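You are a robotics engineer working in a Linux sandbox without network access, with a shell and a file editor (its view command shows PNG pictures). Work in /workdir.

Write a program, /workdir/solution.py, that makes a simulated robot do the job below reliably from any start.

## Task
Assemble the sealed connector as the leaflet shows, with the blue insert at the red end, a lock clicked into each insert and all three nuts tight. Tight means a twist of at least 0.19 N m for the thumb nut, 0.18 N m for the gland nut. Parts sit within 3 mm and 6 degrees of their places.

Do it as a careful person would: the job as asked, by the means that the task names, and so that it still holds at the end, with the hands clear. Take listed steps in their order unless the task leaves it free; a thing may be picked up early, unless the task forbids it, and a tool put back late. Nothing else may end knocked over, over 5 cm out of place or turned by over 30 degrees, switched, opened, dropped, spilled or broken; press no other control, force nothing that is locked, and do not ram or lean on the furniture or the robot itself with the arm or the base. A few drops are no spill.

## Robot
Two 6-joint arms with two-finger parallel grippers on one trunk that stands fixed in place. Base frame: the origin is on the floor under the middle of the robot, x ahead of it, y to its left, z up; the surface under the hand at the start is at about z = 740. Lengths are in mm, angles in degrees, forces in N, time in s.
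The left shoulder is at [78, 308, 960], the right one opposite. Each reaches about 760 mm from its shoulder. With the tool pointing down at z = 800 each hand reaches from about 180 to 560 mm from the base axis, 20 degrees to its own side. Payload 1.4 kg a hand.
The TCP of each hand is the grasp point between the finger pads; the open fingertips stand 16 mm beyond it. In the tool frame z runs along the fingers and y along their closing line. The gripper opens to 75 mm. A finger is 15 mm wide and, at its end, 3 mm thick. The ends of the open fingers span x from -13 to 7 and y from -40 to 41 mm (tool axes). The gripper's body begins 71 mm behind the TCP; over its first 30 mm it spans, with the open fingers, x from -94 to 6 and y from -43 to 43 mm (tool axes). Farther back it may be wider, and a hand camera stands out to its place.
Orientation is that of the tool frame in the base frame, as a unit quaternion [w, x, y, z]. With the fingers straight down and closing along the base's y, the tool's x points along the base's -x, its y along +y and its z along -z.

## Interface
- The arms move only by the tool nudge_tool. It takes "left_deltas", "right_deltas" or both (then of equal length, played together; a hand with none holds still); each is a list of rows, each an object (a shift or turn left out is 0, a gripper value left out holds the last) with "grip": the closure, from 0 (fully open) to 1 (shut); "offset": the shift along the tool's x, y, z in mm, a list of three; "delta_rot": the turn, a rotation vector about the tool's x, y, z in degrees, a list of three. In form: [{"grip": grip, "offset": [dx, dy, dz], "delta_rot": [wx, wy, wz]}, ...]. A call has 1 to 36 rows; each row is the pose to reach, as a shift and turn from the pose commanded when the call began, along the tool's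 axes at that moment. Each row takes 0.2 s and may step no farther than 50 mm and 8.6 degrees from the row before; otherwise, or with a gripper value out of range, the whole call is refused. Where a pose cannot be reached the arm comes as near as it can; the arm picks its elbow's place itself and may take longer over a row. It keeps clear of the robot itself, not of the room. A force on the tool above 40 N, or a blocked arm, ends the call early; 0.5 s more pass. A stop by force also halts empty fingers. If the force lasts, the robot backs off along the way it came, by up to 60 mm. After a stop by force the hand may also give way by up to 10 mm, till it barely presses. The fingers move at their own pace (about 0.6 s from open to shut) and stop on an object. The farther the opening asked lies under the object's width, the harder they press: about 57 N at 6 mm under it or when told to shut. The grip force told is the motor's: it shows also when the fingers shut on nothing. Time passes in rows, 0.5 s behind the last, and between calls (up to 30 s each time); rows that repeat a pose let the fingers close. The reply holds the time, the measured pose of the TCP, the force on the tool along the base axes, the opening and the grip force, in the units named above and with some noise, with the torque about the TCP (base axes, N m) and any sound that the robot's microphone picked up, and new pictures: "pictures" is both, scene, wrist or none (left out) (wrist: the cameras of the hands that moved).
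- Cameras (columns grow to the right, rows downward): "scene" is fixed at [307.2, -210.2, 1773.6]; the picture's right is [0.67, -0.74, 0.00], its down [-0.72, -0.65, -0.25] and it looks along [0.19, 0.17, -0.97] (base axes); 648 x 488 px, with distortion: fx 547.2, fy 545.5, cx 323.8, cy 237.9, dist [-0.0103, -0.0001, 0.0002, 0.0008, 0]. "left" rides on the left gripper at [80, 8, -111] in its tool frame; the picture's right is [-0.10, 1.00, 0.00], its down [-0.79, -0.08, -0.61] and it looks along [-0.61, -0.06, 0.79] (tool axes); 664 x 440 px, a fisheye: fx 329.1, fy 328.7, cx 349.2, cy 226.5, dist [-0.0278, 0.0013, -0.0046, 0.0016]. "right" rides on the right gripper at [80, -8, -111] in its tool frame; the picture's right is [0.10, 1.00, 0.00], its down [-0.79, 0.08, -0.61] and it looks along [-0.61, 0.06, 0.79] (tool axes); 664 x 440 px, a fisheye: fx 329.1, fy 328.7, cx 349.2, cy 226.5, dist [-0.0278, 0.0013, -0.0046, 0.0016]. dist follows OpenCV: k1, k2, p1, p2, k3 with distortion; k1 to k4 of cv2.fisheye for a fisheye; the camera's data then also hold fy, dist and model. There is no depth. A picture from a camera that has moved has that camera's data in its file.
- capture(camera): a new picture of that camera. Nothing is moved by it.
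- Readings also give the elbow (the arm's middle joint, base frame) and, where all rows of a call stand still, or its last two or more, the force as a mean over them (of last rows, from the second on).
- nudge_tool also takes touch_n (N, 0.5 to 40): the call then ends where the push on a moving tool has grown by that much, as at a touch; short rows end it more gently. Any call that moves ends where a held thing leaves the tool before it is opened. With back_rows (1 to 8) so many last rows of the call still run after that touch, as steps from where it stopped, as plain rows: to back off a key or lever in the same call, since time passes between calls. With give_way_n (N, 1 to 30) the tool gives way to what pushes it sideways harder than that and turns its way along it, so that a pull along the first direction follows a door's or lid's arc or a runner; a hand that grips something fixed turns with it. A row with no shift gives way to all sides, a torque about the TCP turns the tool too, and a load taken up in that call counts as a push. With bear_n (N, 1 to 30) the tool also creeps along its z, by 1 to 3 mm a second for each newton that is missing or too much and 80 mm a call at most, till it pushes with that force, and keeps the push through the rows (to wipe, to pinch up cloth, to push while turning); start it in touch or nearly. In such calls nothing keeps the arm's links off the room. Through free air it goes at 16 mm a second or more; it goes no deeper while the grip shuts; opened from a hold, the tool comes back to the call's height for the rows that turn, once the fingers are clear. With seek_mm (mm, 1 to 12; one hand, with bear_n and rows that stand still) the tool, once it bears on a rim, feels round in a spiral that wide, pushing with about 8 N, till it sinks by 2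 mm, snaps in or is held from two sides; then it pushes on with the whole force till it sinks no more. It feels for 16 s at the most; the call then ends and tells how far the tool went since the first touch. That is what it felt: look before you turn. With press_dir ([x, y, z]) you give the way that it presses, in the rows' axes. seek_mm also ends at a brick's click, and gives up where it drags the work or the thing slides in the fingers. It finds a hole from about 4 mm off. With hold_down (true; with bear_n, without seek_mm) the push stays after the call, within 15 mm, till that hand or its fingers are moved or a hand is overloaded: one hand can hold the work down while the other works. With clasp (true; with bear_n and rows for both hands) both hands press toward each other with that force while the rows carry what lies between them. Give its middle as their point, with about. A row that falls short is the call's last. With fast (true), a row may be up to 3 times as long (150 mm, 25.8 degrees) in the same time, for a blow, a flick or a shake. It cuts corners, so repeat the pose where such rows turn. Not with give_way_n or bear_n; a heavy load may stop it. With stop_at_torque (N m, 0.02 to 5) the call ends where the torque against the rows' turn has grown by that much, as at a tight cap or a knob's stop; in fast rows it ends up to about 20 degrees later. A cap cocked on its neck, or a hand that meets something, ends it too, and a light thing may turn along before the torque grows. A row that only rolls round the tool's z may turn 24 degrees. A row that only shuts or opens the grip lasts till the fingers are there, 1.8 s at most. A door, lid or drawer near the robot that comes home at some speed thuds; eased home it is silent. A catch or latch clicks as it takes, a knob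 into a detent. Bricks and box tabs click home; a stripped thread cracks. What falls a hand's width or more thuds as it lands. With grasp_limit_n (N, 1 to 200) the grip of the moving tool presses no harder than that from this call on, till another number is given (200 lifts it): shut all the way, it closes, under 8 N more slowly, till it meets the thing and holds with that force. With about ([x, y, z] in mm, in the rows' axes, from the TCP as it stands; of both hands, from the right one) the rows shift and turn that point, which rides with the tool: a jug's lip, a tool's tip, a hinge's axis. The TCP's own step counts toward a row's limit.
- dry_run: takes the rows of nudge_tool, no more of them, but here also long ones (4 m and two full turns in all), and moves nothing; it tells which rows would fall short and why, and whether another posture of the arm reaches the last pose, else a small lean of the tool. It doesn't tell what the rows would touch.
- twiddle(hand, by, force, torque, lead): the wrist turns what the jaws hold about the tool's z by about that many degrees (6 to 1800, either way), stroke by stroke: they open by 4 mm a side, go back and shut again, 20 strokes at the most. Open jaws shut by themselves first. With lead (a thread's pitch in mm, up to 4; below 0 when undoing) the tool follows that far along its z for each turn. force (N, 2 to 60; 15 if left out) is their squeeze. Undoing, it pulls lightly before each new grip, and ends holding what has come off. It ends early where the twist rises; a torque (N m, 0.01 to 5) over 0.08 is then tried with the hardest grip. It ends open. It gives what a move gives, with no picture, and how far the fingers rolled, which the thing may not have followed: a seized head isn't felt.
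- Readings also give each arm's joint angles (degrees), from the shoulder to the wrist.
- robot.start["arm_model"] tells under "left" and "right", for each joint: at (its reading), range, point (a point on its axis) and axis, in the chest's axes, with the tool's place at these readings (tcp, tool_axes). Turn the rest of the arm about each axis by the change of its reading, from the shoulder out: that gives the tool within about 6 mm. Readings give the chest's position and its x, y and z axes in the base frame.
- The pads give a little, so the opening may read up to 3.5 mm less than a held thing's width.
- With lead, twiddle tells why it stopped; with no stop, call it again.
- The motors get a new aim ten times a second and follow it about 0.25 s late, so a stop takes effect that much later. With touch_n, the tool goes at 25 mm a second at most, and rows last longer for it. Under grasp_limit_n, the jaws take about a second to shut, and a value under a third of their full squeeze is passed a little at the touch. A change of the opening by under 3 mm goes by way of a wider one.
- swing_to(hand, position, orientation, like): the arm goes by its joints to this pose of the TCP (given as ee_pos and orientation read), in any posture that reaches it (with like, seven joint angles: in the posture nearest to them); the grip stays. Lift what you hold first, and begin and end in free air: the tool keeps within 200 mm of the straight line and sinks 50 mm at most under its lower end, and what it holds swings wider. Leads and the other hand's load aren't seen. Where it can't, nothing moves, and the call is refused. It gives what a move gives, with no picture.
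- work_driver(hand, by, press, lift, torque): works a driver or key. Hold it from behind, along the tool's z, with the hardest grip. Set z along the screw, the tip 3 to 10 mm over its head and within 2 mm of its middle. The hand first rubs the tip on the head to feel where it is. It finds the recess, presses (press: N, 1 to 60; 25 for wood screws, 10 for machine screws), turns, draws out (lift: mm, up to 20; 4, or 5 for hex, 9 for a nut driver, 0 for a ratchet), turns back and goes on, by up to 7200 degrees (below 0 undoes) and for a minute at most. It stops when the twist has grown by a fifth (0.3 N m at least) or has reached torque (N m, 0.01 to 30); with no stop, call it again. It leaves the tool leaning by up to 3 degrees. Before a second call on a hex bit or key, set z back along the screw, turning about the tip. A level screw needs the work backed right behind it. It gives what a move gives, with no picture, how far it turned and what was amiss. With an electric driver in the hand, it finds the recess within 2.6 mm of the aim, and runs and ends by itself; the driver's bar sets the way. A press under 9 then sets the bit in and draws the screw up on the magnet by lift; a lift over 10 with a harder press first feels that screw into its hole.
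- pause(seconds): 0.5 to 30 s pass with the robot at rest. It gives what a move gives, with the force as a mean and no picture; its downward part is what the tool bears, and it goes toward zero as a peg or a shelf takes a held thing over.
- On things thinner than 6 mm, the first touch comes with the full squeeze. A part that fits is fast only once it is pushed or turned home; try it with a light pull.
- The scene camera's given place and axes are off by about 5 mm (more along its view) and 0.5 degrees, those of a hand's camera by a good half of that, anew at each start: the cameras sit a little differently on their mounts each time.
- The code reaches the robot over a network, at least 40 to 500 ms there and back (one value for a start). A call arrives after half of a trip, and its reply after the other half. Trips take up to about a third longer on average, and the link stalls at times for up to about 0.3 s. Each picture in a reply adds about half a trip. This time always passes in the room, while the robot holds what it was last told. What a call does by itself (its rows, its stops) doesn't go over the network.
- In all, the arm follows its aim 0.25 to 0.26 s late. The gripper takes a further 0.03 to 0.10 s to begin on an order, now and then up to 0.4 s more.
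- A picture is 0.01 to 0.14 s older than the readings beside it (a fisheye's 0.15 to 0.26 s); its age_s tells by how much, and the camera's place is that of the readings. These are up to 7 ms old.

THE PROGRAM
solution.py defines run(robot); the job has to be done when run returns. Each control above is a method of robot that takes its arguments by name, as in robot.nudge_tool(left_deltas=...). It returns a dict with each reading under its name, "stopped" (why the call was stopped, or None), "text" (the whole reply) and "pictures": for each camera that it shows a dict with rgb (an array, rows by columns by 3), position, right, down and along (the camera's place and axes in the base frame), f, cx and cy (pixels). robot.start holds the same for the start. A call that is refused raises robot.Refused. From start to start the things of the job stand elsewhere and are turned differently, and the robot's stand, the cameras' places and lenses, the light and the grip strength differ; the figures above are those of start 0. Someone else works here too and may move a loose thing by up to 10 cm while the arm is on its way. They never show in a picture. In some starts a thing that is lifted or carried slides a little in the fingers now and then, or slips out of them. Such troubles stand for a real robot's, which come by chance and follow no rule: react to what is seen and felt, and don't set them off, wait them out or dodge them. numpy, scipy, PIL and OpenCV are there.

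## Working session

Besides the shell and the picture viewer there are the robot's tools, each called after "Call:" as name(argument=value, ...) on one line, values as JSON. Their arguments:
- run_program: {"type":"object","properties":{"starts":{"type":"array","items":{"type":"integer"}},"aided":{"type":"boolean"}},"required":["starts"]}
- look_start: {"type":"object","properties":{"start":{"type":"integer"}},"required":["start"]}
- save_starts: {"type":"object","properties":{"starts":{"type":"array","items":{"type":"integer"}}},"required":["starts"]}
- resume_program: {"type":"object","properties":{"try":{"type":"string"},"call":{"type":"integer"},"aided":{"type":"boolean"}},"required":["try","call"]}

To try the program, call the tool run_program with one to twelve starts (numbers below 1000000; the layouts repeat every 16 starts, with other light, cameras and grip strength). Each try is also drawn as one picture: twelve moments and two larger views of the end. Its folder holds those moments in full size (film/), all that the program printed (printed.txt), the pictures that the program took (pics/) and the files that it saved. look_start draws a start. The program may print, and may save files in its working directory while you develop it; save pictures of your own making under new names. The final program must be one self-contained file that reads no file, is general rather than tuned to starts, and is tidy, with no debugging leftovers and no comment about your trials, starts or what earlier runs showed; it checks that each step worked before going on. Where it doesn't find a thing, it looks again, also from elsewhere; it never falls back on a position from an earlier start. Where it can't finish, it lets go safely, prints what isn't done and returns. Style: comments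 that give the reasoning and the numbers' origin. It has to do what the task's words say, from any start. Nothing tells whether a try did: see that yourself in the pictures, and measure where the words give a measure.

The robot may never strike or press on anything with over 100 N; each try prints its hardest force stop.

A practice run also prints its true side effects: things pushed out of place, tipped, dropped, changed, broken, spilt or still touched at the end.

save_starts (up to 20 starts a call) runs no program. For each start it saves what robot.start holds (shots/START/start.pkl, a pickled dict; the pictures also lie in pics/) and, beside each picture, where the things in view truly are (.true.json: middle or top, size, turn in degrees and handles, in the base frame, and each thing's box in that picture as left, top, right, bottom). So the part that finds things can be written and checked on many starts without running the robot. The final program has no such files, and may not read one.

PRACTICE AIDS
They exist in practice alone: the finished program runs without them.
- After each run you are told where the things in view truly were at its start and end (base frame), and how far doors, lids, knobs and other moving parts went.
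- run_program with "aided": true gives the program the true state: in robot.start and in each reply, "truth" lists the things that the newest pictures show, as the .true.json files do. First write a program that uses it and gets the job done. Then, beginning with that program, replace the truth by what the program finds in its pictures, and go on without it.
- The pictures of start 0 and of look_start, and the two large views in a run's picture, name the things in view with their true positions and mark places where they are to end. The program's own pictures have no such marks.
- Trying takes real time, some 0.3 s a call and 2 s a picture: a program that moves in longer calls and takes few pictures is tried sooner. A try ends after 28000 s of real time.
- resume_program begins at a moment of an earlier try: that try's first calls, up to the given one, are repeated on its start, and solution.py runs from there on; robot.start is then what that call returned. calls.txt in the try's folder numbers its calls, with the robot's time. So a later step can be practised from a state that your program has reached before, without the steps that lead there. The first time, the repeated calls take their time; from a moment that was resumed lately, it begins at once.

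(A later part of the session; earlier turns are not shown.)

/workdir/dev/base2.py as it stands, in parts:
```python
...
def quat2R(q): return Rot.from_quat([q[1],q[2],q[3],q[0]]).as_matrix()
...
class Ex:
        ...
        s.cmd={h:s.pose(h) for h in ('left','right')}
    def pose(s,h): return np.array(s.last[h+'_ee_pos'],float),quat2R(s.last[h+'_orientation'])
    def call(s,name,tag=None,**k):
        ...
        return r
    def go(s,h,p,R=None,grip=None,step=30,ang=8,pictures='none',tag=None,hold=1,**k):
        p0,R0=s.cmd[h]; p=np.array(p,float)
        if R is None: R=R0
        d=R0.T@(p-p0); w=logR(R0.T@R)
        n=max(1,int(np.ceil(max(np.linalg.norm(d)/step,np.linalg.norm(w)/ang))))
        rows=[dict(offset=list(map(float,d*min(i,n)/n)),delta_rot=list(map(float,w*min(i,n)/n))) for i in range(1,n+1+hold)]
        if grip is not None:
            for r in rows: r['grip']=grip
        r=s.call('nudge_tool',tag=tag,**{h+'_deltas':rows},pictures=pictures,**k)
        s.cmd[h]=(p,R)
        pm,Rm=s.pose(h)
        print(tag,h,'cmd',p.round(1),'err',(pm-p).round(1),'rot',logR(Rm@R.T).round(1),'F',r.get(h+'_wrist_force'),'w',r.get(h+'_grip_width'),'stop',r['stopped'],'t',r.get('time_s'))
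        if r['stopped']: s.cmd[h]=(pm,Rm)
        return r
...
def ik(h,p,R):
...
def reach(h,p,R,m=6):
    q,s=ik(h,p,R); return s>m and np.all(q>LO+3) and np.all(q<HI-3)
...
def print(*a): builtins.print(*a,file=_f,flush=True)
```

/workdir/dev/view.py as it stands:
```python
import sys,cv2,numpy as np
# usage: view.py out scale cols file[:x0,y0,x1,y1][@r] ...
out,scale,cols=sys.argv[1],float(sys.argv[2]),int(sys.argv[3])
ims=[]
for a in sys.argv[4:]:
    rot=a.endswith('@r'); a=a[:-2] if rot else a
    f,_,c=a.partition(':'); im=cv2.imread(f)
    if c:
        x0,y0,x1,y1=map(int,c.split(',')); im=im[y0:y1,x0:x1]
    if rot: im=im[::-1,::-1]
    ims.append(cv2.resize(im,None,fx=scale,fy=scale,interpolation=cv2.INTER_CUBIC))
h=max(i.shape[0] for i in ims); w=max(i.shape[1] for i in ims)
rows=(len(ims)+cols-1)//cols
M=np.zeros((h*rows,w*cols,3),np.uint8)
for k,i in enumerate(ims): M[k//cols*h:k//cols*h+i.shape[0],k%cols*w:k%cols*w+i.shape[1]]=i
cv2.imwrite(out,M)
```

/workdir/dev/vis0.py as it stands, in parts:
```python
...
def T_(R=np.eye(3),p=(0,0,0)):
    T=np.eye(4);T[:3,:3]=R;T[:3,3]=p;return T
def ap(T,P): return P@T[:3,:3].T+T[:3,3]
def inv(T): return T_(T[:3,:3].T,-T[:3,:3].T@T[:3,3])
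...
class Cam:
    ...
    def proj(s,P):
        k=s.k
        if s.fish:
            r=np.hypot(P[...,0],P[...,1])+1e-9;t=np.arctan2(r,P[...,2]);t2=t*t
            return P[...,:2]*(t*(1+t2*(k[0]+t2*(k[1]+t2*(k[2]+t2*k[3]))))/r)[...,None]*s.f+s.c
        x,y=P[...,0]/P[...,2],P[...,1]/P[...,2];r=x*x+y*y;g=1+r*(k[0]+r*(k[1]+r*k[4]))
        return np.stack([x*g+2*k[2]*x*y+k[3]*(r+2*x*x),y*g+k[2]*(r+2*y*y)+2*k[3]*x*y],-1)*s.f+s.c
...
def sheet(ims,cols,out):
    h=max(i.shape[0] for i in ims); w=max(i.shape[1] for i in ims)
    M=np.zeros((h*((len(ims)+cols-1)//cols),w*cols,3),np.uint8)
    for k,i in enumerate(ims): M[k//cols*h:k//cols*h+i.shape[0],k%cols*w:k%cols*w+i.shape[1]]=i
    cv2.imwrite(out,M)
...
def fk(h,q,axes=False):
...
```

View /workdir/runs/004_start10/film.png

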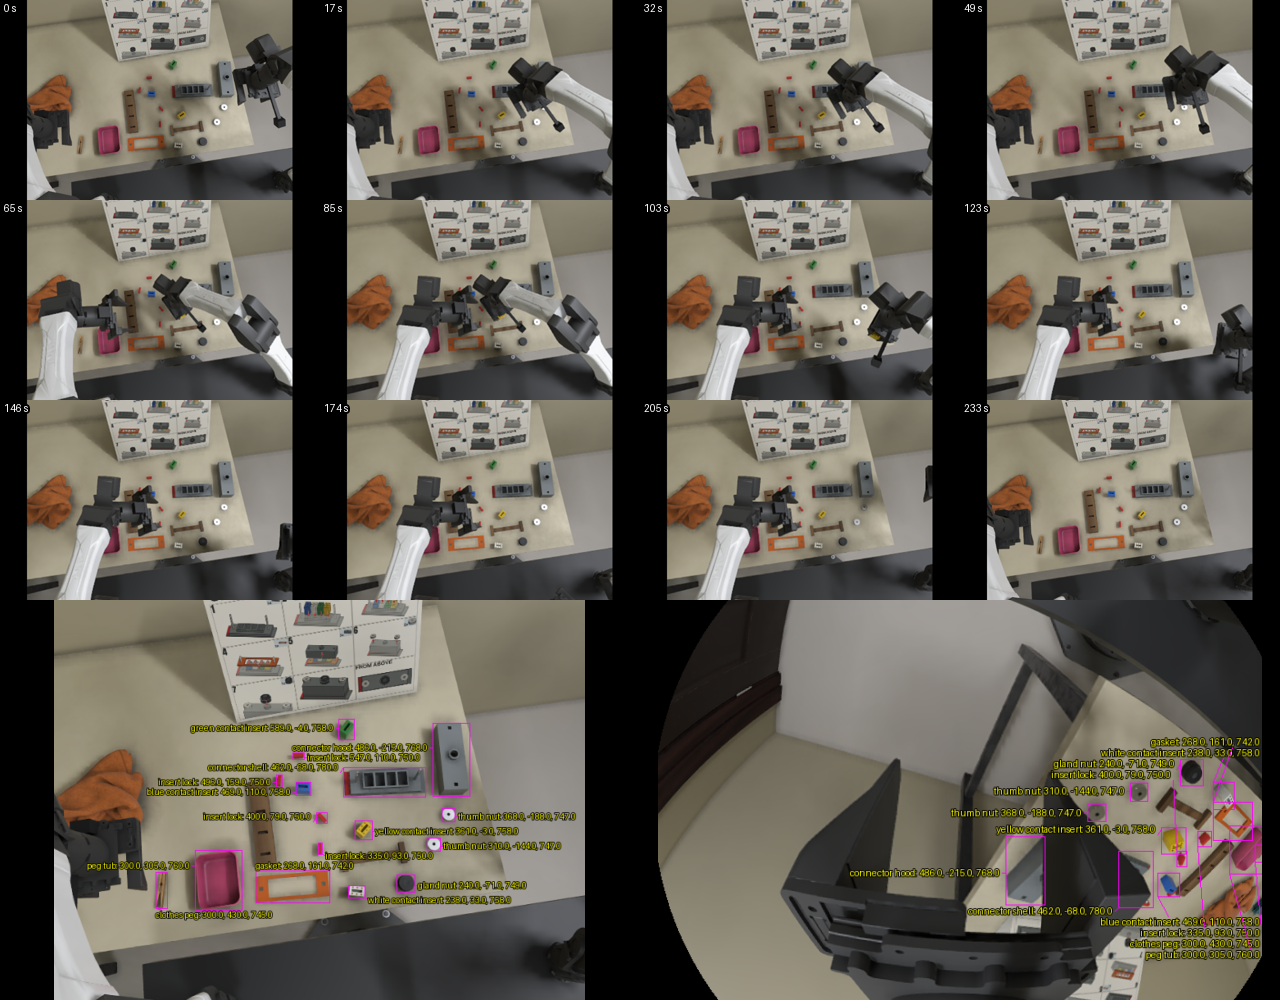

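```bash
cd /workdir; grep -v -E '^(fric)' runs/004_start10/out.txt | cut -c1-250 | sed -n 25,34p;  python3 - <<'E'
import pickle,sys
sys.path.insert(0,'dev')
from vis0 import *
np.set_printoptions(linewidth=200,suppress=True)
log=pickle.load(open('runs/004_start10/log.pkl','rb'))
print(log[70][3]['text'][-400:]); 
for l in log[68:74]: print([ (k,v) for k,v in l[3].items() if k not in log[0][3]])
E
grep fric runs/004_start10/out.txt | cut -c15-110
P=runs/004_start10/pics; python3 dev/view.py /tmp/a.png 1 2 $P/060_left.png@r $P/063_left.png@r $P/075_left.png@r $P/077_left.png@r $P/067_right.png@r $P/072_right.png@r
```

```text
open right cmd [356.1  -5.8 781.8] err [-0.5  0.7  1.3] rot [-0.  -0.3 -0. ] F [-0.2, -0.3, 0.6] w 46.2 stop None t 85.3
x right cmd [356.   -5.9 842.2] err [-0.3  0.6 -1.4] rot [-0.  -0.1 -0. ] F [0.3, -0.2, -0.1] w 46.2 stop None t 86.7
x right cmd [326.4 -25.6 900.9] err [ 1.5 -0.9 -0.5] rot [-0.  -0.1  0.2] F [2.1, 1.9, 0.8] w 46.2 stop None t 88.2
x right cmd [303.6  68.  900.1] err [ 17.6 -69.6   1.3] rot [ -0.4  -1.1 -41.5] F [0.8, -0.3, 0.1] w 40.3 stop None t 89.2
pre lock right cmd [333.   87.5 803.6] err [ 24.1 -95.7   0.7] rot [ -0.4  -1.2 -41.4] F [-0.1, 0.0, 0.5] w 40.3 stop None t 90.9
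down right cmd [333.1  87.6 768.5] err [ 24.7 -95.5   1.1] rot [ -0.4  -1.2 -41.3] F [-0.6, -0.4, -0.1] w 40.3 stop None t 93.2
grip lock right cmd [333.1  87.6 768.5] err [ 25.1 -95.6   0.7] rot [ -0.4  -1.  -41.5] F [-1.4, -0.8, -0.1] w 29.4 stop None t 95.1
x right cmd [303.6  68.  900.1] err [ 16.4 -71.2  -2.4] rot [ -0.4  -1.  -41.2] F [0.6, 0.5, -1.5] w 29.4 stop None t 97.0
held lock right cmd [327.9 -93.2 961.6] err [-95.7 -45.6   0.2] rot [ -0.3  -1.1 -40.9] F [1.1, 0.3, 0.0] w 29.4 stop None t 100.1
lock [0.66, 0.64, -0.27]
0.233, 0.972, -0.013]
right_wrist_force: [2.1, 1.9, 0.8]
right_ft_torque: [0.0, 0.04, 0.01]
right_grip_width: 46.2
right_gripper_force: 0.2
right_joint angles: [44.0, 37.7, 0.0, 72.8, 71.2, 90.7, 17.1]
right_elbow: [190.0, -173.8, 1169.2]
right joints allow a turn about the tool's z of: [100.0, -40.0]
chest position: [0.1, 0.1, 960.0]
chest axes: [[1.0, 0.0, 0.0], [0.0, 1.0, 0.0], [0.0, 0.0, 1.0]]
[('left_mean force', [0.36, 0.19, 0.07]), ('right_mean force', [-0.5, -0.15, 0.92]), ("right joints allow a turn about the tool's z of", [100.0, -40.0])]
[("right joints allow a turn about the tool's z of", [100.0, -50.0])]
[("right joints allow a turn about the tool's z of", [100.0, -40.0])]
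[('right hand out of reach, approached as far as the arm can', 'row 2 (row 2: the arm would meet the other arm; short by 3.0 mm and 2.0 degrees)'), ("right joints allow a turn about the tool's z of", [110.0, 0.0])]
[("right joints allow a turn about the tool's z of", [110.0, -40.0])]
[("right joints allow a turn about the tool's z of", [110.0, -20.0])]
 [ 333.5 -102.9  901.7] err [-1.2  0.5  0.4] rot [ 0.1 -0.  -0.1] F [-0.8, -1.0, -0.9] w 75.0 st
 [ 334.  -102.9  901.7] err [-0.6 -0.1  0.3] rot [ 0.1 -0.  -0.2] F [-2.2, -0.8, 0.2] w 75.0 sto
 [ 334.5 -102.9  901.7] err [-1.1 -0.1  0.3] rot [ 0.1 -0.  -0.2] F [-1.2, -1.3, -0.1] w 75.0 st
 [ 335.  -102.9  901.7] err [-0.2  0.5  0.2] rot [ 0.1 -0.  -0.2] F [-1.0, -1.2, -0.4] w 75.0 st
 [ 334.5 -102.9  901.7] err [0.4 0.3 0.2] rot [ 0.1 -0.  -0.2] F [0.6, -0.2, 0.5] w 75.0 stop No
 [ 334.  -102.9  901.7] err [-0.3  0.1 -0.5] rot [ 0.1  0.1 -0.2] F [1.1, 0.4, 0.9] w 75.0 stop 
 [ 333.5 -102.9  901.7] err [-0.   0.5 -0.4] rot [ 0.1  0.1 -0.1] F [0.5, 0.1, 0.3] w 75.0 stop 
 [ 333.  -102.9  901.7] err [ 0.5  0.5 -0.4] rot [ 0.1  0.1 -0.1] F [0.5, 0.6, -0.3] w 75.0 stop
 [ 332.5 -102.9  901.7] err [ 0.5  0.6 -0.1] rot [ 0.1  0.1 -0. ] F [1.3, 1.2, 1.0] w 75.0 stop 
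 [ 331.5 -102.9  901.7] err [ 0.2 -0.2 -0.4] rot [-0.   0.2 -0. ] F [1.1, 0.2, 0.5] w 75.0 stop 
 [ 330.5 -102.9  901.7] err [ 0.6 -0.1 -0. ] rot [ 0.1  0.1 -0. ] F [0.4, 0.0, 0.4] w 75.0 stop 
 [ 331.5 -102.9  901.7] err [ 0.2 -0.4  0.1] rot [ 0.1  0.1 -0.1] F [-0.6, 0.0, 0.8] w 75.0 stop
 [ 332.5 -102.9  901.7] err [-0.4 -0.6  0.4] rot [ 0.1  0.1 -0.1] F [-0.8, 0.2, -0.5] w 75.0 sto
 [ 333.5 -102.9  901.7] err [-0.6 -0.5  0.6] rot [ 0.1 -0.  -0.2] F [-0.3, -0.7, -0.1] w 75.0 st
 [333.5 -97.9 901.7] err [ 0.5 -0.8  0.4] rot [ 0.2 -0.1 -0. ] F [-1.1, -1.2, -1.1] w 75.0 stop 
 [333.5 -97.4 901.7] err [ 0.4 -1.  -0.2] rot [ 0.1 -0.  -0. ] F [-1.2, -0.6, -0.5] w 75.0 stop 
 [333.5 -96.9 901.7] err [ 0.4 -1.3 -0.2] rot [ 0.2 -0.1 -0. ] F [-0.9, -0.4, -0.3] w 75.0 stop 
 [333.5 -96.4 901.7] err [ 1.1 -0.8  0.2] rot [ 0.2 -0.1 -0. ] F [-0.8, 0.5, 0.0] w 75.0 stop No
 [333.5 -96.9 901.7] err [ 1.1 -0.2  0.2] rot [ 0.2 -0.1 -0. ] F [-0.7, -0.6, -0.7] w 75.0 stop 
 [333.5 -97.4 901.7] err [ 0.9 -0.5  0.3] rot [ 0.2 -0.1 -0. ] F [1.5, 1.7, 0.2] w 75.0 stop Non
 [333.5 -97.9 901.7] err [0.6 0.1 0.1] rot [ 0.1 -0.  -0. ] F [1.2, -0.1, -1.6] w 75.0 stop None
 [333.5 -98.4 901.7] err [ 0.2 -0.6 -0.4] rot [ 0.1  0.1 -0.1] F [-0.8, -0.8, 0.4] w 75.0 stop N
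 [333.5 -98.9 901.7] err [-0.3 -0.9 -0.7] rot [-0.   0.2 -0.1] F [0.9, 0.0, 0.6] w 75.0 stop Non
 [333.5 -99.9 901.7] err [-1.  -1.  -1.2] rot [-0.   0.2 -0.1] F [1.2, 0.1, -1.3] w 75.0 stop No
 [ 333.5 -100.9  901.7] err [-1.5 -0.9 -0.5] rot [-0.   0.2 -0.2] F [0.2, -0.1, -0.3] w 75.0 sto
 [333.5 -99.9 901.7] err [-1.1 -1.  -0.2] rot [ 0.1  0.1 -0.1] F [-1.5, -0.5, 0.8] w 75.0 stop N
 [333.5 -98.9 901.7] err [-0.  -0.8 -0. ] rot [ 0.1 -0.  -0. ] F [-0.5, -0.6, -0.4] w 75.0 stop 
 [333.5 -97.9 901.7] err [ 0.6 -0.7  0.1] rot [ 0.2 -0.1 -0. ] F [-1.7, -1.3, 0.0] w 75.0 stop N
 [333.5 -97.9 906.7] err [-0.5 -0.6 -1.3] rot [0.1 0.1 0.1] F [0.4, 0.7, -0.2] w 75.0 stop None 
 [333.5 -97.9 907.2] err [-0.4 -0.5 -1.8] rot [0.1 0.1 0.1] F [0.6, -0.7, -0.6] w 75.0 stop None
 [333.5 -97.9 907.7] err [ 0.1 -0.5 -1.5] rot [ 0.1  0.1 -0. ] F [-0.6, 0.6, 0.1] w 75.0 stop No
 [333.5 -97.9 908.2] err [ 0.1 -0.8 -0.7] rot [ 0.1  0.1 -0. ] F [-0.2, 0.7, -0.3] w 75.0 stop N
 [333.5 -97.9 907.7] err [ 0.1 -0.7 -0.2] rot [ 0.1  0.1 -0. ] F [-0.8, 0.4, 0.1] w 75.0 stop No
 [333.5 -97.9 907.2] err [ 0.3 -0.8  0.1] rot [ 0.1  0.1 -0. ] F [0.9, 0.1, 0.8] w 75.0 stop Non
 [333.5 -97.9 906.7] err [ 0.2 -0.8  0.7] rot [ 0.1  0.1 -0. ] F [0.9, -0.1, 0.4] w 75.0 stop No
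 [333.5 -97.9 906.2] err [ 0.1 -0.5  1.2] rot [ 0.1  0.1 -0. ] F [0.8, -0.3, -0.7] w 75.0 stop N
 [333.5 -97.9 905.7] err [ 0.1 -0.7  0.5] rot [ 0.1  0.1 -0. ] F [0.7, 0.2, -0.7] w 75.0 stop No
 [333.5 -97.9 904.7] err [-0.2 -1.2  0.9] rot [-0.1  0.2 -0. ] F [0.6, 0.9, 1.2] w 75.0 stop Non
 [333.5 -97.9 903.7] err [-0.5 -1.6  0.8] rot [-0.1  0.2 -0.1] F [0.7, 1.3, 0.3] w 75.0 stop Non
 [333.5 -97.9 904.7] err [-0.5 -1.1  0.2] rot [-0.1  0.2 -0. ] F [-0.1, 0.0, -0.3] w 75.0 stop N
 [333.5 -97.9 905.7] err [ 0.2 -0.7  0.3] rot [ 0.1  0.1 -0. ] F [-1.4, -0.7, -0.6] w 75.0 stop 
 [333.5 -97.9 906.7] err [ 0.9 -0.5  0.1] rot [ 0.1 -0.  -0. ] F [-0.4, -0.5, -0.4] w 75.0 stop 
```

View /tmp/a.png

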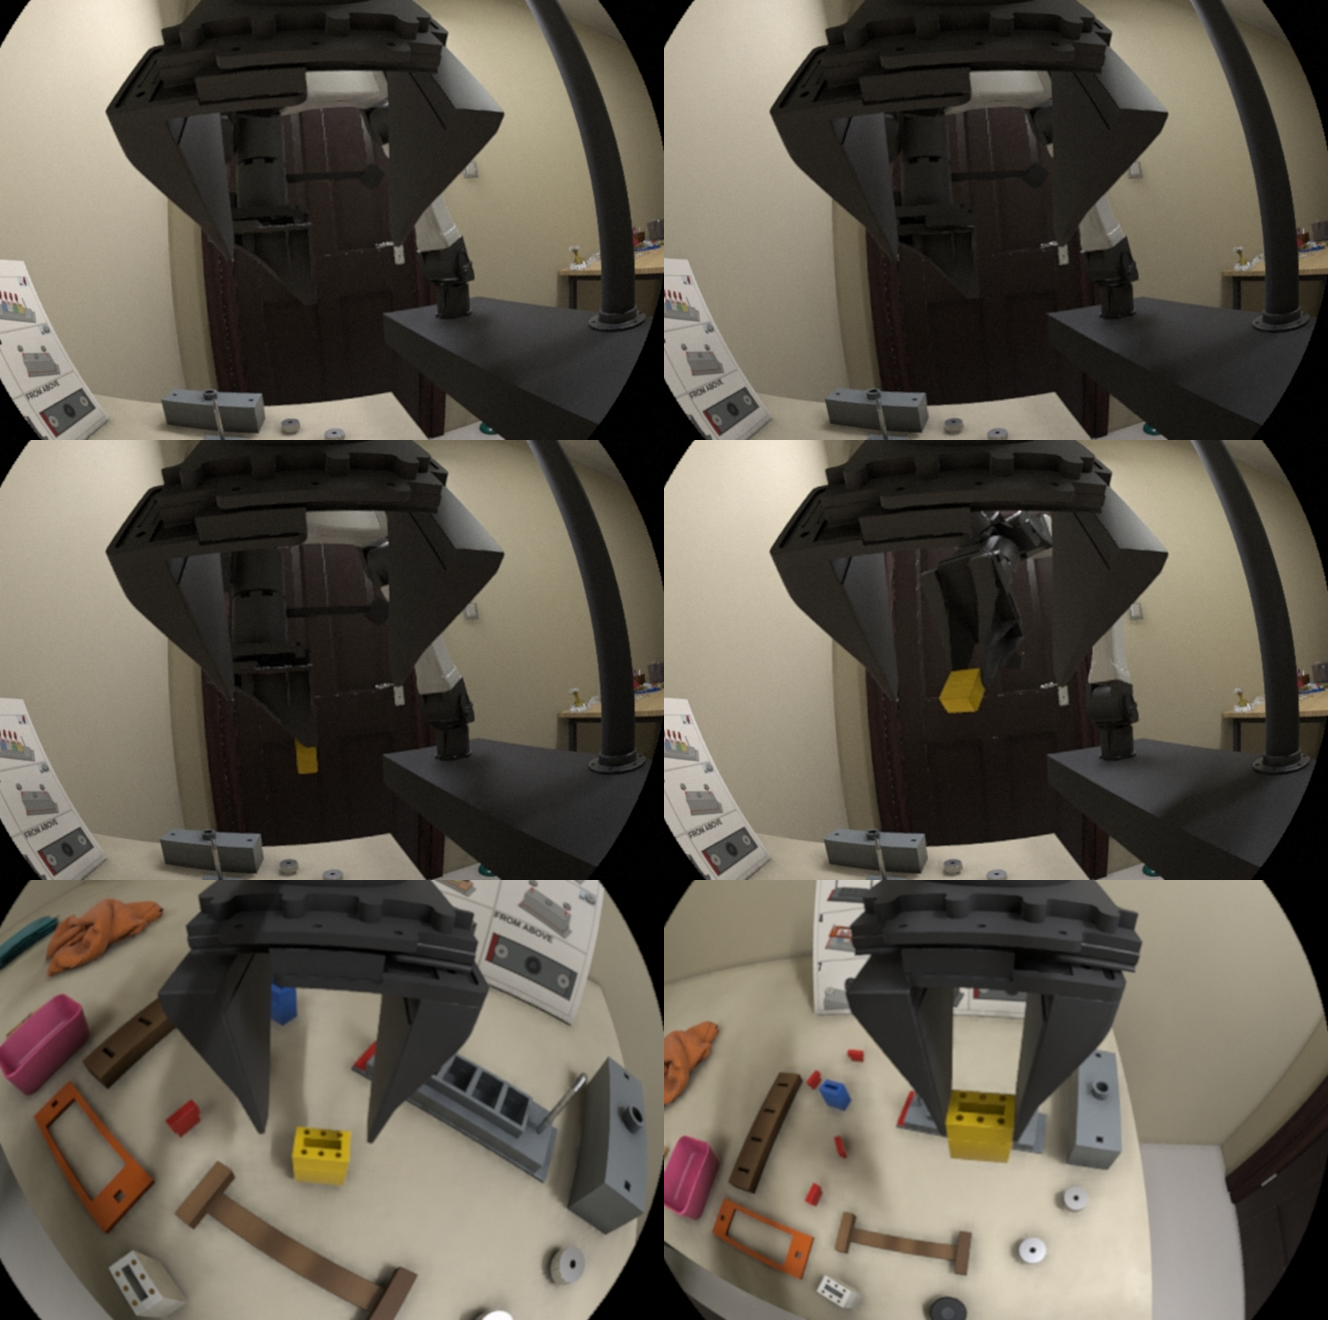

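```bash
cd /workdir; cat > dev/t4.py <<'E'
from vis0 import *
log=pickle.load(open('/workdir/runs/004_start10/log.pkl','rb'))
DQ={'left':np.array([-0.6,.17,.68,.03,-.55,-2.31]),'right':np.array([-0.1,-1.04,1.61,-2.39,-.59,.63])}
def true(r,h):
    T=T_(quat2R(r[h+'_orientation']),r[h+'_ee_pos']);q,_=ik(h,T[:3,3],T[:3,:3]);return fk(h,q+DQ[h]),T
ims=[]
for tag,yy in (('side',37),('side insert',15)):
    r=[l[3] for l in log if l[0]==tag][0];cam=Cam(r['pictures']['left'])
    Tl,Tl0=true(r,'left');Tr,_=true(r,'right');Tc=Tl@inv(Tl0)@cam.T
    X,Z=np.meshgrid(np.arange(-110,120,.3),np.arange(-170,60,.3));P=np.stack([X,X*0+yy,Z],-1)
    uv=cam.proj(ap(inv(Tc)@Tr,P)).astype(np.float32);im=cv2.remap(cam.rgb[...,::-1],uv[...,0],uv[...,1],cv2.INTER_CUBIC)
    im=np.clip((im/255.)**.55*330-20,0,255).astype(np.uint8)
    for g in range(-100,120,20):
        cv2.line(im,(int((g+110)/.3),0),(int((g+110)/.3),900),(0,120,0),1);cv2.putText(im,str(g),(int((g+110)/.3),12),0,.4,(0,255,255))
    for g in range(-160,60,20):
        cv2.line(im,(0,int((g+170)/.3)),(900,int((g+170)/.3)),(0,120,0),1);cv2.putText(im,str(g),(0,int((g+170)/.3)),0,.4,(0,255,255))
    ims.append(im)
sheet(ims,2,'/tmp/a.png')
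E
cd dev; python3 t4.py; cd ..; P=runs/004_start10/pics; python3 dev/view.py /tmp/b.png 4 2 $P/075_left.png:300,80,420,200@r $P/077_left.png:300,130,420,250@r
```

```text
(no output)
```

View /tmp/a.png

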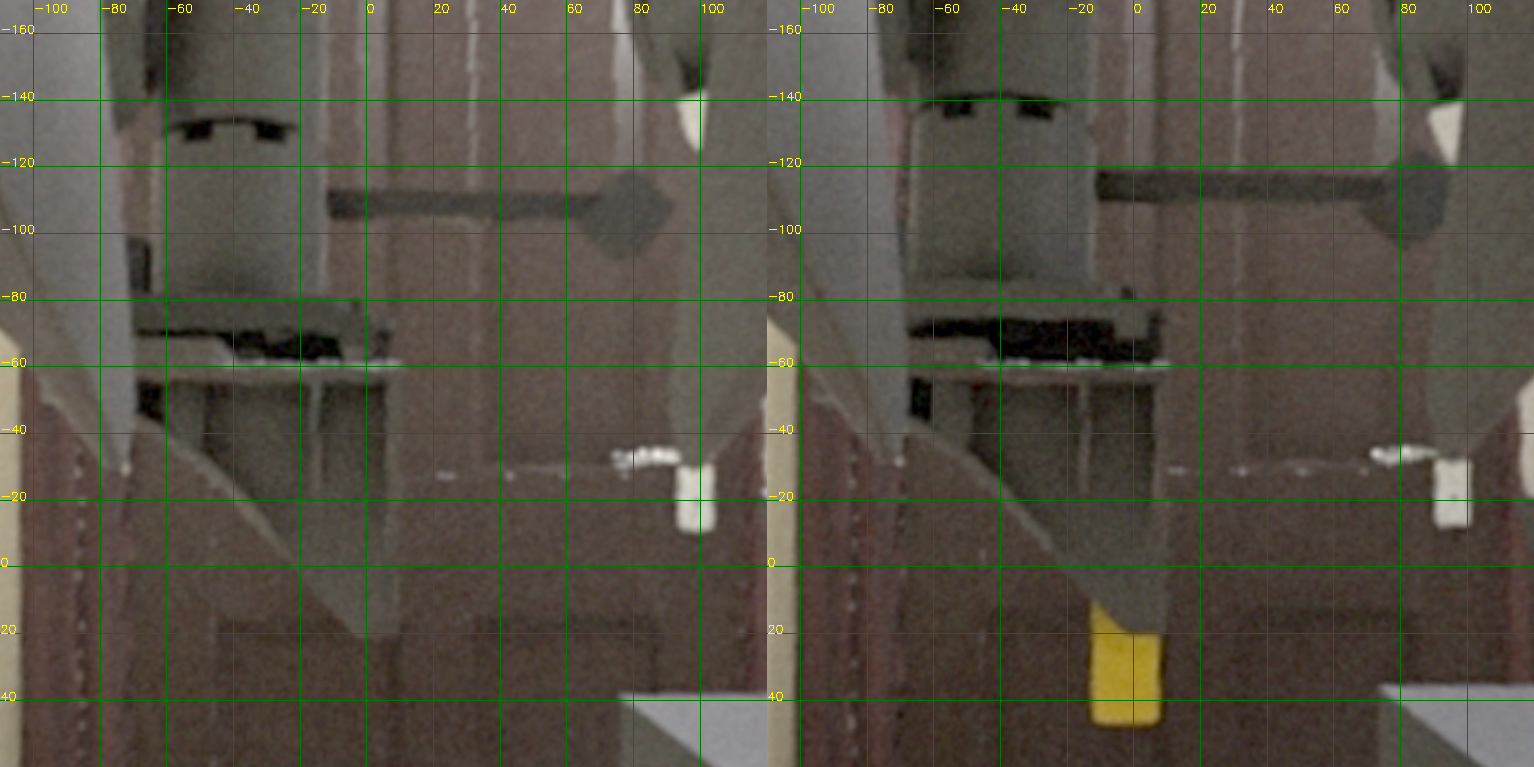

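View /tmp/b.png

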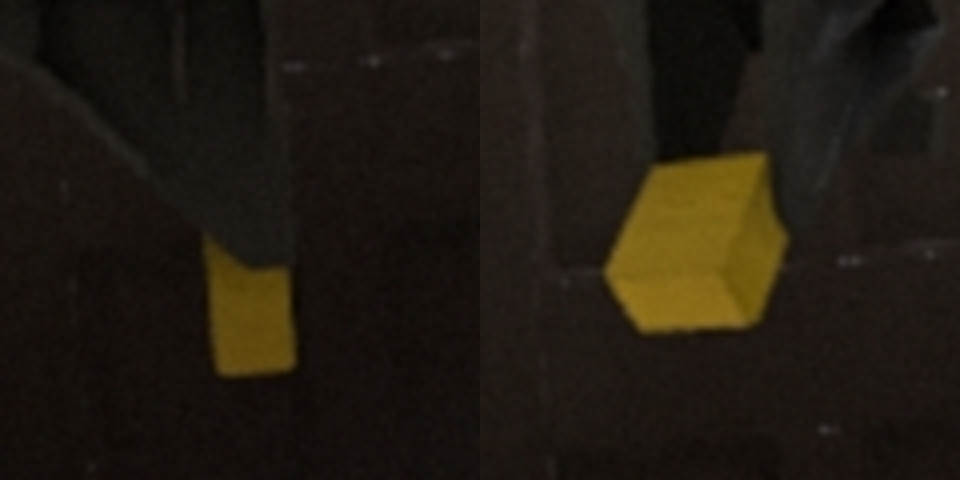

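```bash
mkdir -p /workdir/src && cd /workdir && cat > src/a_geom.py <<'E'
import itertools
import math

import cv2
import numpy as np
from scipy.optimize import least_squares

TABLE = 740.0   # height of the work surface in the base frame, from the task


class Setback(Exception):
    """A step did not work; the job looks again and tries once more."""


# ---------------------------------------------------------------- geometry
# Poses are 4 x 4 matrices; lengths are in mm and angles in degrees.

def rot(*vector):
    return cv2.Rodrigues(np.radians(np.array(vector, float).ravel()))[0]


def rotvec(R):
    """The rotation vector of R, by way of the quaternion, which stays exact near a half turn."""
    (a, b, c), (d, e, f), (g, h, i) = R[:3, :3]
    K = np.array([[1 + a + e + i, h - f, c - g, d - b], [h - f, 1 + a - e - i, b + d, c + g],
                  [c - g, b + d, 1 - a + e - i, f + h], [d - b, c + g, f + h, 1 - a - e + i]])
    q = K[K.diagonal().argmax()]
    q = q if q[0] >= 0 else -q
    size = norm(q[1:])
    return q[1:] * (math.degrees(2 * math.atan2(size, q[0])) / max(size, 1e-12))


def norm(v):
    return math.sqrt(float(np.dot(v, v)))


def frame(R=None, p=(0, 0, 0)):
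    T = np.eye(4)
    if R is not None:
        T[:3, :3] = R
    T[:3, 3] = p
    return T


def shift(x, y, z):
    return frame(None, (x, y, z))


def turn(x, y, z):
    return frame(rot(x, y, z))


def inv(T):
    return frame(T[:3, :3].T, -T[:3, :3].T @ T[:3, 3])


def apply(T, points):
    return np.asarray(points, float) @ T[:3, :3].T + T[:3, 3]


def twist(x):
    return frame(rot(x[3:]), x[:3])


def untwist(T):
    return np.r_[T[:3, 3], rotvec(T)]


def gap(A, B):
    """Distance and angle between two poses."""
    return norm(A[:3, 3] - B[:3, 3]), norm(rotvec(A[:3, :3].T @ B[:3, :3]))


def between(A, B, share):
    R = A[:3, :3] @ rot(share * rotvec(A[:3, :3].T @ B[:3, :3]))
    return frame(R, A[:3, 3] + share * (B[:3, 3] - A[:3, 3]))


def raised(T, height):
    return shift(0, 0, height) @ T


def on_table(x, y, yaw):
    return frame(rot(0, 0, yaw), (x, y, TABLE))


def heading(T):
    return math.degrees(math.atan2(T[1, 0], T[0, 0]))


def lean(T):
    return math.degrees(math.acos(min(1.0, max(-1.0, T[2, 2]))))


def downward(yaw, pitch=0.0, roll=0.0):
    """Tool orientation with the fingers down; a positive pitch points them away from the camera."""
    return rot(0, 0, yaw) @ rot(0, -pitch, 0) @ rot(roll, 0, 0) @ np.diag([-1.0, 1.0, -1.0])

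E
cat > src/b_arm.py <<'E'

# ---------------------------------------------------------------- arms
# Link lengths, worked out from robot.start["arm_model"]: first axis to shoulder, upper arm,
# forearm, wrist link, and the TCP as seen from where the last two axes cross.
SHOULDER, UPPER_ARM, FOREARM, WRIST = 20.0, 264.0, 252.3, 74.0
TCP_OFFSET = np.array([44.0, 0.0, 166.3])
ELBOW_ZERO = 13.76   # the elbow's reading with the arm straight
JOINTS = [0, 1, 3, 4, 5, 6]   # the third of the seven readings is a dummy


class Arm:
    """One arm. Its poses are true ones: the readings plus the joint offsets found by calibration."""

    def __init__(self, robot, side):
        self.robot, self.side = robot, side
        self.sign = 1 if side == "right" else -1
        model = robot.start["arm_model"][side]
        self.base = np.array(robot.start["chest position"]) + [*model["point"][0][:2], 0.0]
        self.low, self.high = np.array(model["range"])[JOINTS].T
        self.offsets = np.zeros(6)
        self.held = None
        self.read(robot.start)
        self.aim = self.reading
        self.mount = inv(self.reading) @ camera_frame(robot.start["pictures"][side])

    def forward(self, q):
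        s = self.sign
        T = frame(rot(0, 0, s * q[0]), self.base) @ frame(rot(0, q[1], 0), (SHOULDER, 0, 0))
        T = T @ frame(rot(0, q[2] - ELBOW_ZERO, 0), (0, 0, UPPER_ARM))
        T = T @ frame(rot(0, q[3] + ELBOW_ZERO, 0), (0, 0, FOREARM))
        T = T @ frame(rot(s * (q[4] - 90), 0, 0), (0, 0, WRIST))
        return T @ turn(0, 0, s * q[5]) @ frame(None, TCP_OFFSET)

    def inverse(self, T):
        """Joint angles for a tool pose (elbow up), and how much farther the arm could stretch."""
        wx, wy, wz = T[:3, 3] - T[:3, :3] @ TCP_OFFSET - self.base
        (xx, _, zx), (xy, _, zy), (xz, _, zz) = T[:3, :3].tolist()
        swing = math.atan2(wy, wx)
        c, s = math.cos(swing), math.sin(swing)
        out = math.asin(max(-1.0, min(1.0, zy * c - zx * s)))
        link = math.atan2(zx * c + zy * s, zz) % math.tau
        r = math.hypot(wx, wy) - SHOULDER - WRIST * math.sin(link)
        h = wz - WRIST * math.cos(link)
        span = math.hypot(r, h)
        cosine = (span ** 2 - UPPER_ARM ** 2 - FOREARM ** 2) / (2 * UPPER_ARM * FOREARM)
        bend = math.acos(max(-1.0, min(1.0, cosine)))
        upper = math.atan2(r, h) - math.atan2(FOREARM * math.sin(bend),
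                                              UPPER_ARM + FOREARM * math.cos(bend))
        roll = math.atan2((xy * c - xx * s) / max(math.cos(out), 1e-6),
                          (xx * c + xy * s) * math.cos(link) - xz * math.sin(link))
        q = np.degrees([self.sign * swing, upper, bend, link - upper - bend,
                        math.pi / 2 - self.sign * out, self.sign * roll])
        return q + [0, 0, ELBOW_ZERO, -ELBOW_ZERO, 0, 0], UPPER_ARM + FOREARM - span

    def slack(self, T):
        """Least room left at T, in mm of stretch or degrees to a joint's end; below 0: no reach."""
        q, stretch = self.inverse(T)
        if stretch < 0:
            return stretch
        q = q - self.offsets
        unbent = 2 * math.asin(math.sqrt(stretch / (2 * (UPPER_ARM + FOREARM))))
        if q[2] - ELBOW_ZERO < 0.5 * math.degrees(unbent):
            return -1.0
        return min(stretch, (q - self.low).min(), (self.high - q).min())

    def true_pose(self, reading):
        return self.forward(self.inverse(reading)[0] + self.offsets)

    def as_read(self, T):
        return self.forward(self.inverse(T)[0] - self.offsets)

    @property
    def pose(self):
        return self.true_pose(self.reading)

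    def read(self, reply):
        w, x, y, z = reply[self.side + "_orientation"]
        size = math.sqrt(x * x + y * y + z * z)
        R = rot(np.array([x, y, z]) / size * math.degrees(2 * math.atan2(size, w)))
        self.reading = frame(R, reply[self.side + "_ee_pos"])
        self.opening = reply[self.side + "_grip_width"]
        self.force = np.array(reply.get(self.side + "_mean force", reply[self.side + "_wrist_force"]))
        self.reply = reply

    def send(self, poses, opening=None, look=False, **options):
        """Play true poses as rows. Returns whether all were played to their end."""
        rows = []
        for T in poses:
            step = untwist(inv(self.aim) @ self.as_read(T))
            rows.append({"offset": step[:3].tolist(), "delta_rot": step[3:].tolist()})
            if opening is not None:
                rows[-1]["grip"] = float(np.clip(1 - opening / FULL_OPENING, 0, 1))
        if look:
            options["pictures"] = "wrist"
        self.read(self.robot.nudge_tool(**{self.side + "_deltas": rows}, **options))
        whole = not self.reply["stopped"] and "out of reach" not in self.reply["text"]
        log(self.side[0], len(rows), 'at', self.pose[:3, 3].round(1), 'err', untwist(inv(frame(None, poses[-1][:3, 3])) @ self.pose @ frame(poses[-1][:3, :3].T)).round(1), 'F', self.force.round(1), 'w', self.opening, {k: v for k, v in options.items() if k != 'pictures'} or '', extra(self.reply))  # DBG
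        self.aim = self.as_read(poses[-1]) if whole else self.reading
        return whole

    def follow(self, poses, opening=None, look=False, **options):
        """Like send, for any number of poses. A picture lags by up to 0.26 s, so rest before it."""
        poses = list(poses) + [poses[-1]] * look
        while len(poses) > 18:   # 18 rows of 8 degrees stay under a half turn
            if not self.send(poses[:18], opening, **options):
                return False
            poses = poses[18:]
        return self.send(poses, opening, look, **options)

    def line(self, T, pace=25.0, rest=0, **options):
        """Straight to T, by at most pace mm a row.

        Rows count from the last command, which friction and load keep a little off the hand.
        Counting from the reading instead carries that gap along, and so cancels it.
        """
        self.aim, start = self.reading, self.pose
        distance, angle = gap(start, T)
        count = max(1, math.ceil(max(distance / pace, angle / 7.0)))
        return self.follow([between(start, T, (i + 1) / count) for i in range(count)] + [T] * rest,
                           **options)

    def arc(self, A, B, pace=40.0):
        """Poses from A to B along a straight line in the joints, which is in reach throughout."""
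        a, b = self.inverse(A)[0], self.inverse(B)[0]
        for count in itertools.count(max(1, math.ceil(gap(A, B)[0] / pace))):
            poses = [self.forward(a + (b - a) * i / count) for i in range(count + 1)]
            steps = np.array([gap(P, Q) for P, Q in zip(poses, poses[1:])])
            if (steps.max(0) <= (pace, 8.0)).all():
                return poses[1:]

    def stay(self, rows=1, **options):
        self.aim = self.reading
        return self.send([self.pose] * rows, **options)

    def picture(self):
        """What the hand's camera sees now: from the last reply if that holds it, else taken anew."""
        data = self.reply["pictures"].get(self.side) if self.reply is not self.robot.start else None
        if data is None:
            data = self.robot.capture(camera=self.side)["pictures"][self.side]
        view = View(data, self)
        keep(view, self)  # DBG
        return view

E
cat > src/z_dbg.py <<'E'
import pickle, time, traceback, os
_out = open('out.txt', 'w') if not os.environ.get('OFFLINE') else None
_t0 = time.time(); _views = []; _calls = [0]
np.set_printoptions(suppress=True, linewidth=200)
def log(*a):
    print(f'[{_calls[0]}]', *a, file=_out, flush=True)
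_plain = ('_ee_pos', '_orientation', '_wrist_force', '_ft_torque', '_grip_width', '_gripper_force', '_joint angles', '_elbow', 'chest ', 'time_s', 'mean force', 'joints allow')
def extra(r):
    return ' | '.join(l[:330] for l in r['text'].split('\n') if not any(k in l.split(':')[0] for k in _plain))
def keep(view, arm):
    d = dict(view.data); d['rgb'] = cv2.imencode('.png', d['rgb'])[1]
    log('view', len(_views))
    _views.append(1)
    with open('views.pkl', 'ab') as f:
        pickle.dump(dict(data=d, side=arm.side, reading=arm.reading, opening=arm.opening, offsets=arm.offsets.copy(), mount=arm.mount.copy(), truth=arm.robot.truth, call=_calls[0]), f)
class Spy:
    def __init__(s, r):
        s.r = r; s.start = r.start; s.Refused = r.Refused; s.truth = r.start.get('truth')
        pickle.dump(r.start, open('start.pkl', 'wb'))
    def __getattr__(s, n):
        def f(**k):
            _calls[0] += 1
            r = getattr(s.r, n)(**k)
            s.truth = r.get('truth', s.truth)
            return r
        return f
E
cat > dev/t5.py <<'E'
from vis0 import *
# mean finger outline over all starts and both hands, laid on the plane x=7 and on the inner faces
accF=0;accI=[0,0];n=0
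for s in range(16):
    st=pickle.load(open(f'/workdir/shots/{s}/start.pkl','rb'))
    for h in('left','right'):
        cam=Cam(st['pictures'][h]);M=inv(cam.T)@T_(quat2R(st[h+'_orientation']),st[h+'_ee_pos'])
        def get(P):
            uv=cam.proj(ap(M,P)).astype(np.float32);return cv2.remap(cam.rgb[...,::-1],uv[...,0],uv[...,1],cv2.INTER_CUBIC).astype(float)
        Y,Z=np.meshgrid(np.arange(-90,90,.25),np.arange(-100,40,.25));f=get(np.stack([Y*0+7,Y,Z],-1));accF=accF+f;n+=1
        if s==4 and h=='right': one=f
ims=[]
for im in(accF/n,one):
    im=np.clip((im/255.)**.55*300-20,0,255).astype(np.uint8)
    for g in range(-80,90,20): cv2.line(im,((g+90)*4,0),((g+90)*4,900),(0,120,0),1);cv2.putText(im,str(g),((g+90)*4,12),0,.4,(0,255,255))
    for g in range(-80,40,20): cv2.line(im,(0,(g+100)*4),(900,(g+100)*4),(0,120,0),1);cv2.putText(im,str(g),(0,(g+100)*4),0,.4,(0,255,255))
    ims.append(im)
sheet(ims,2,'/tmp/a.png')
E
cd dev; python3 t5.py
```

```text
(no output)
```

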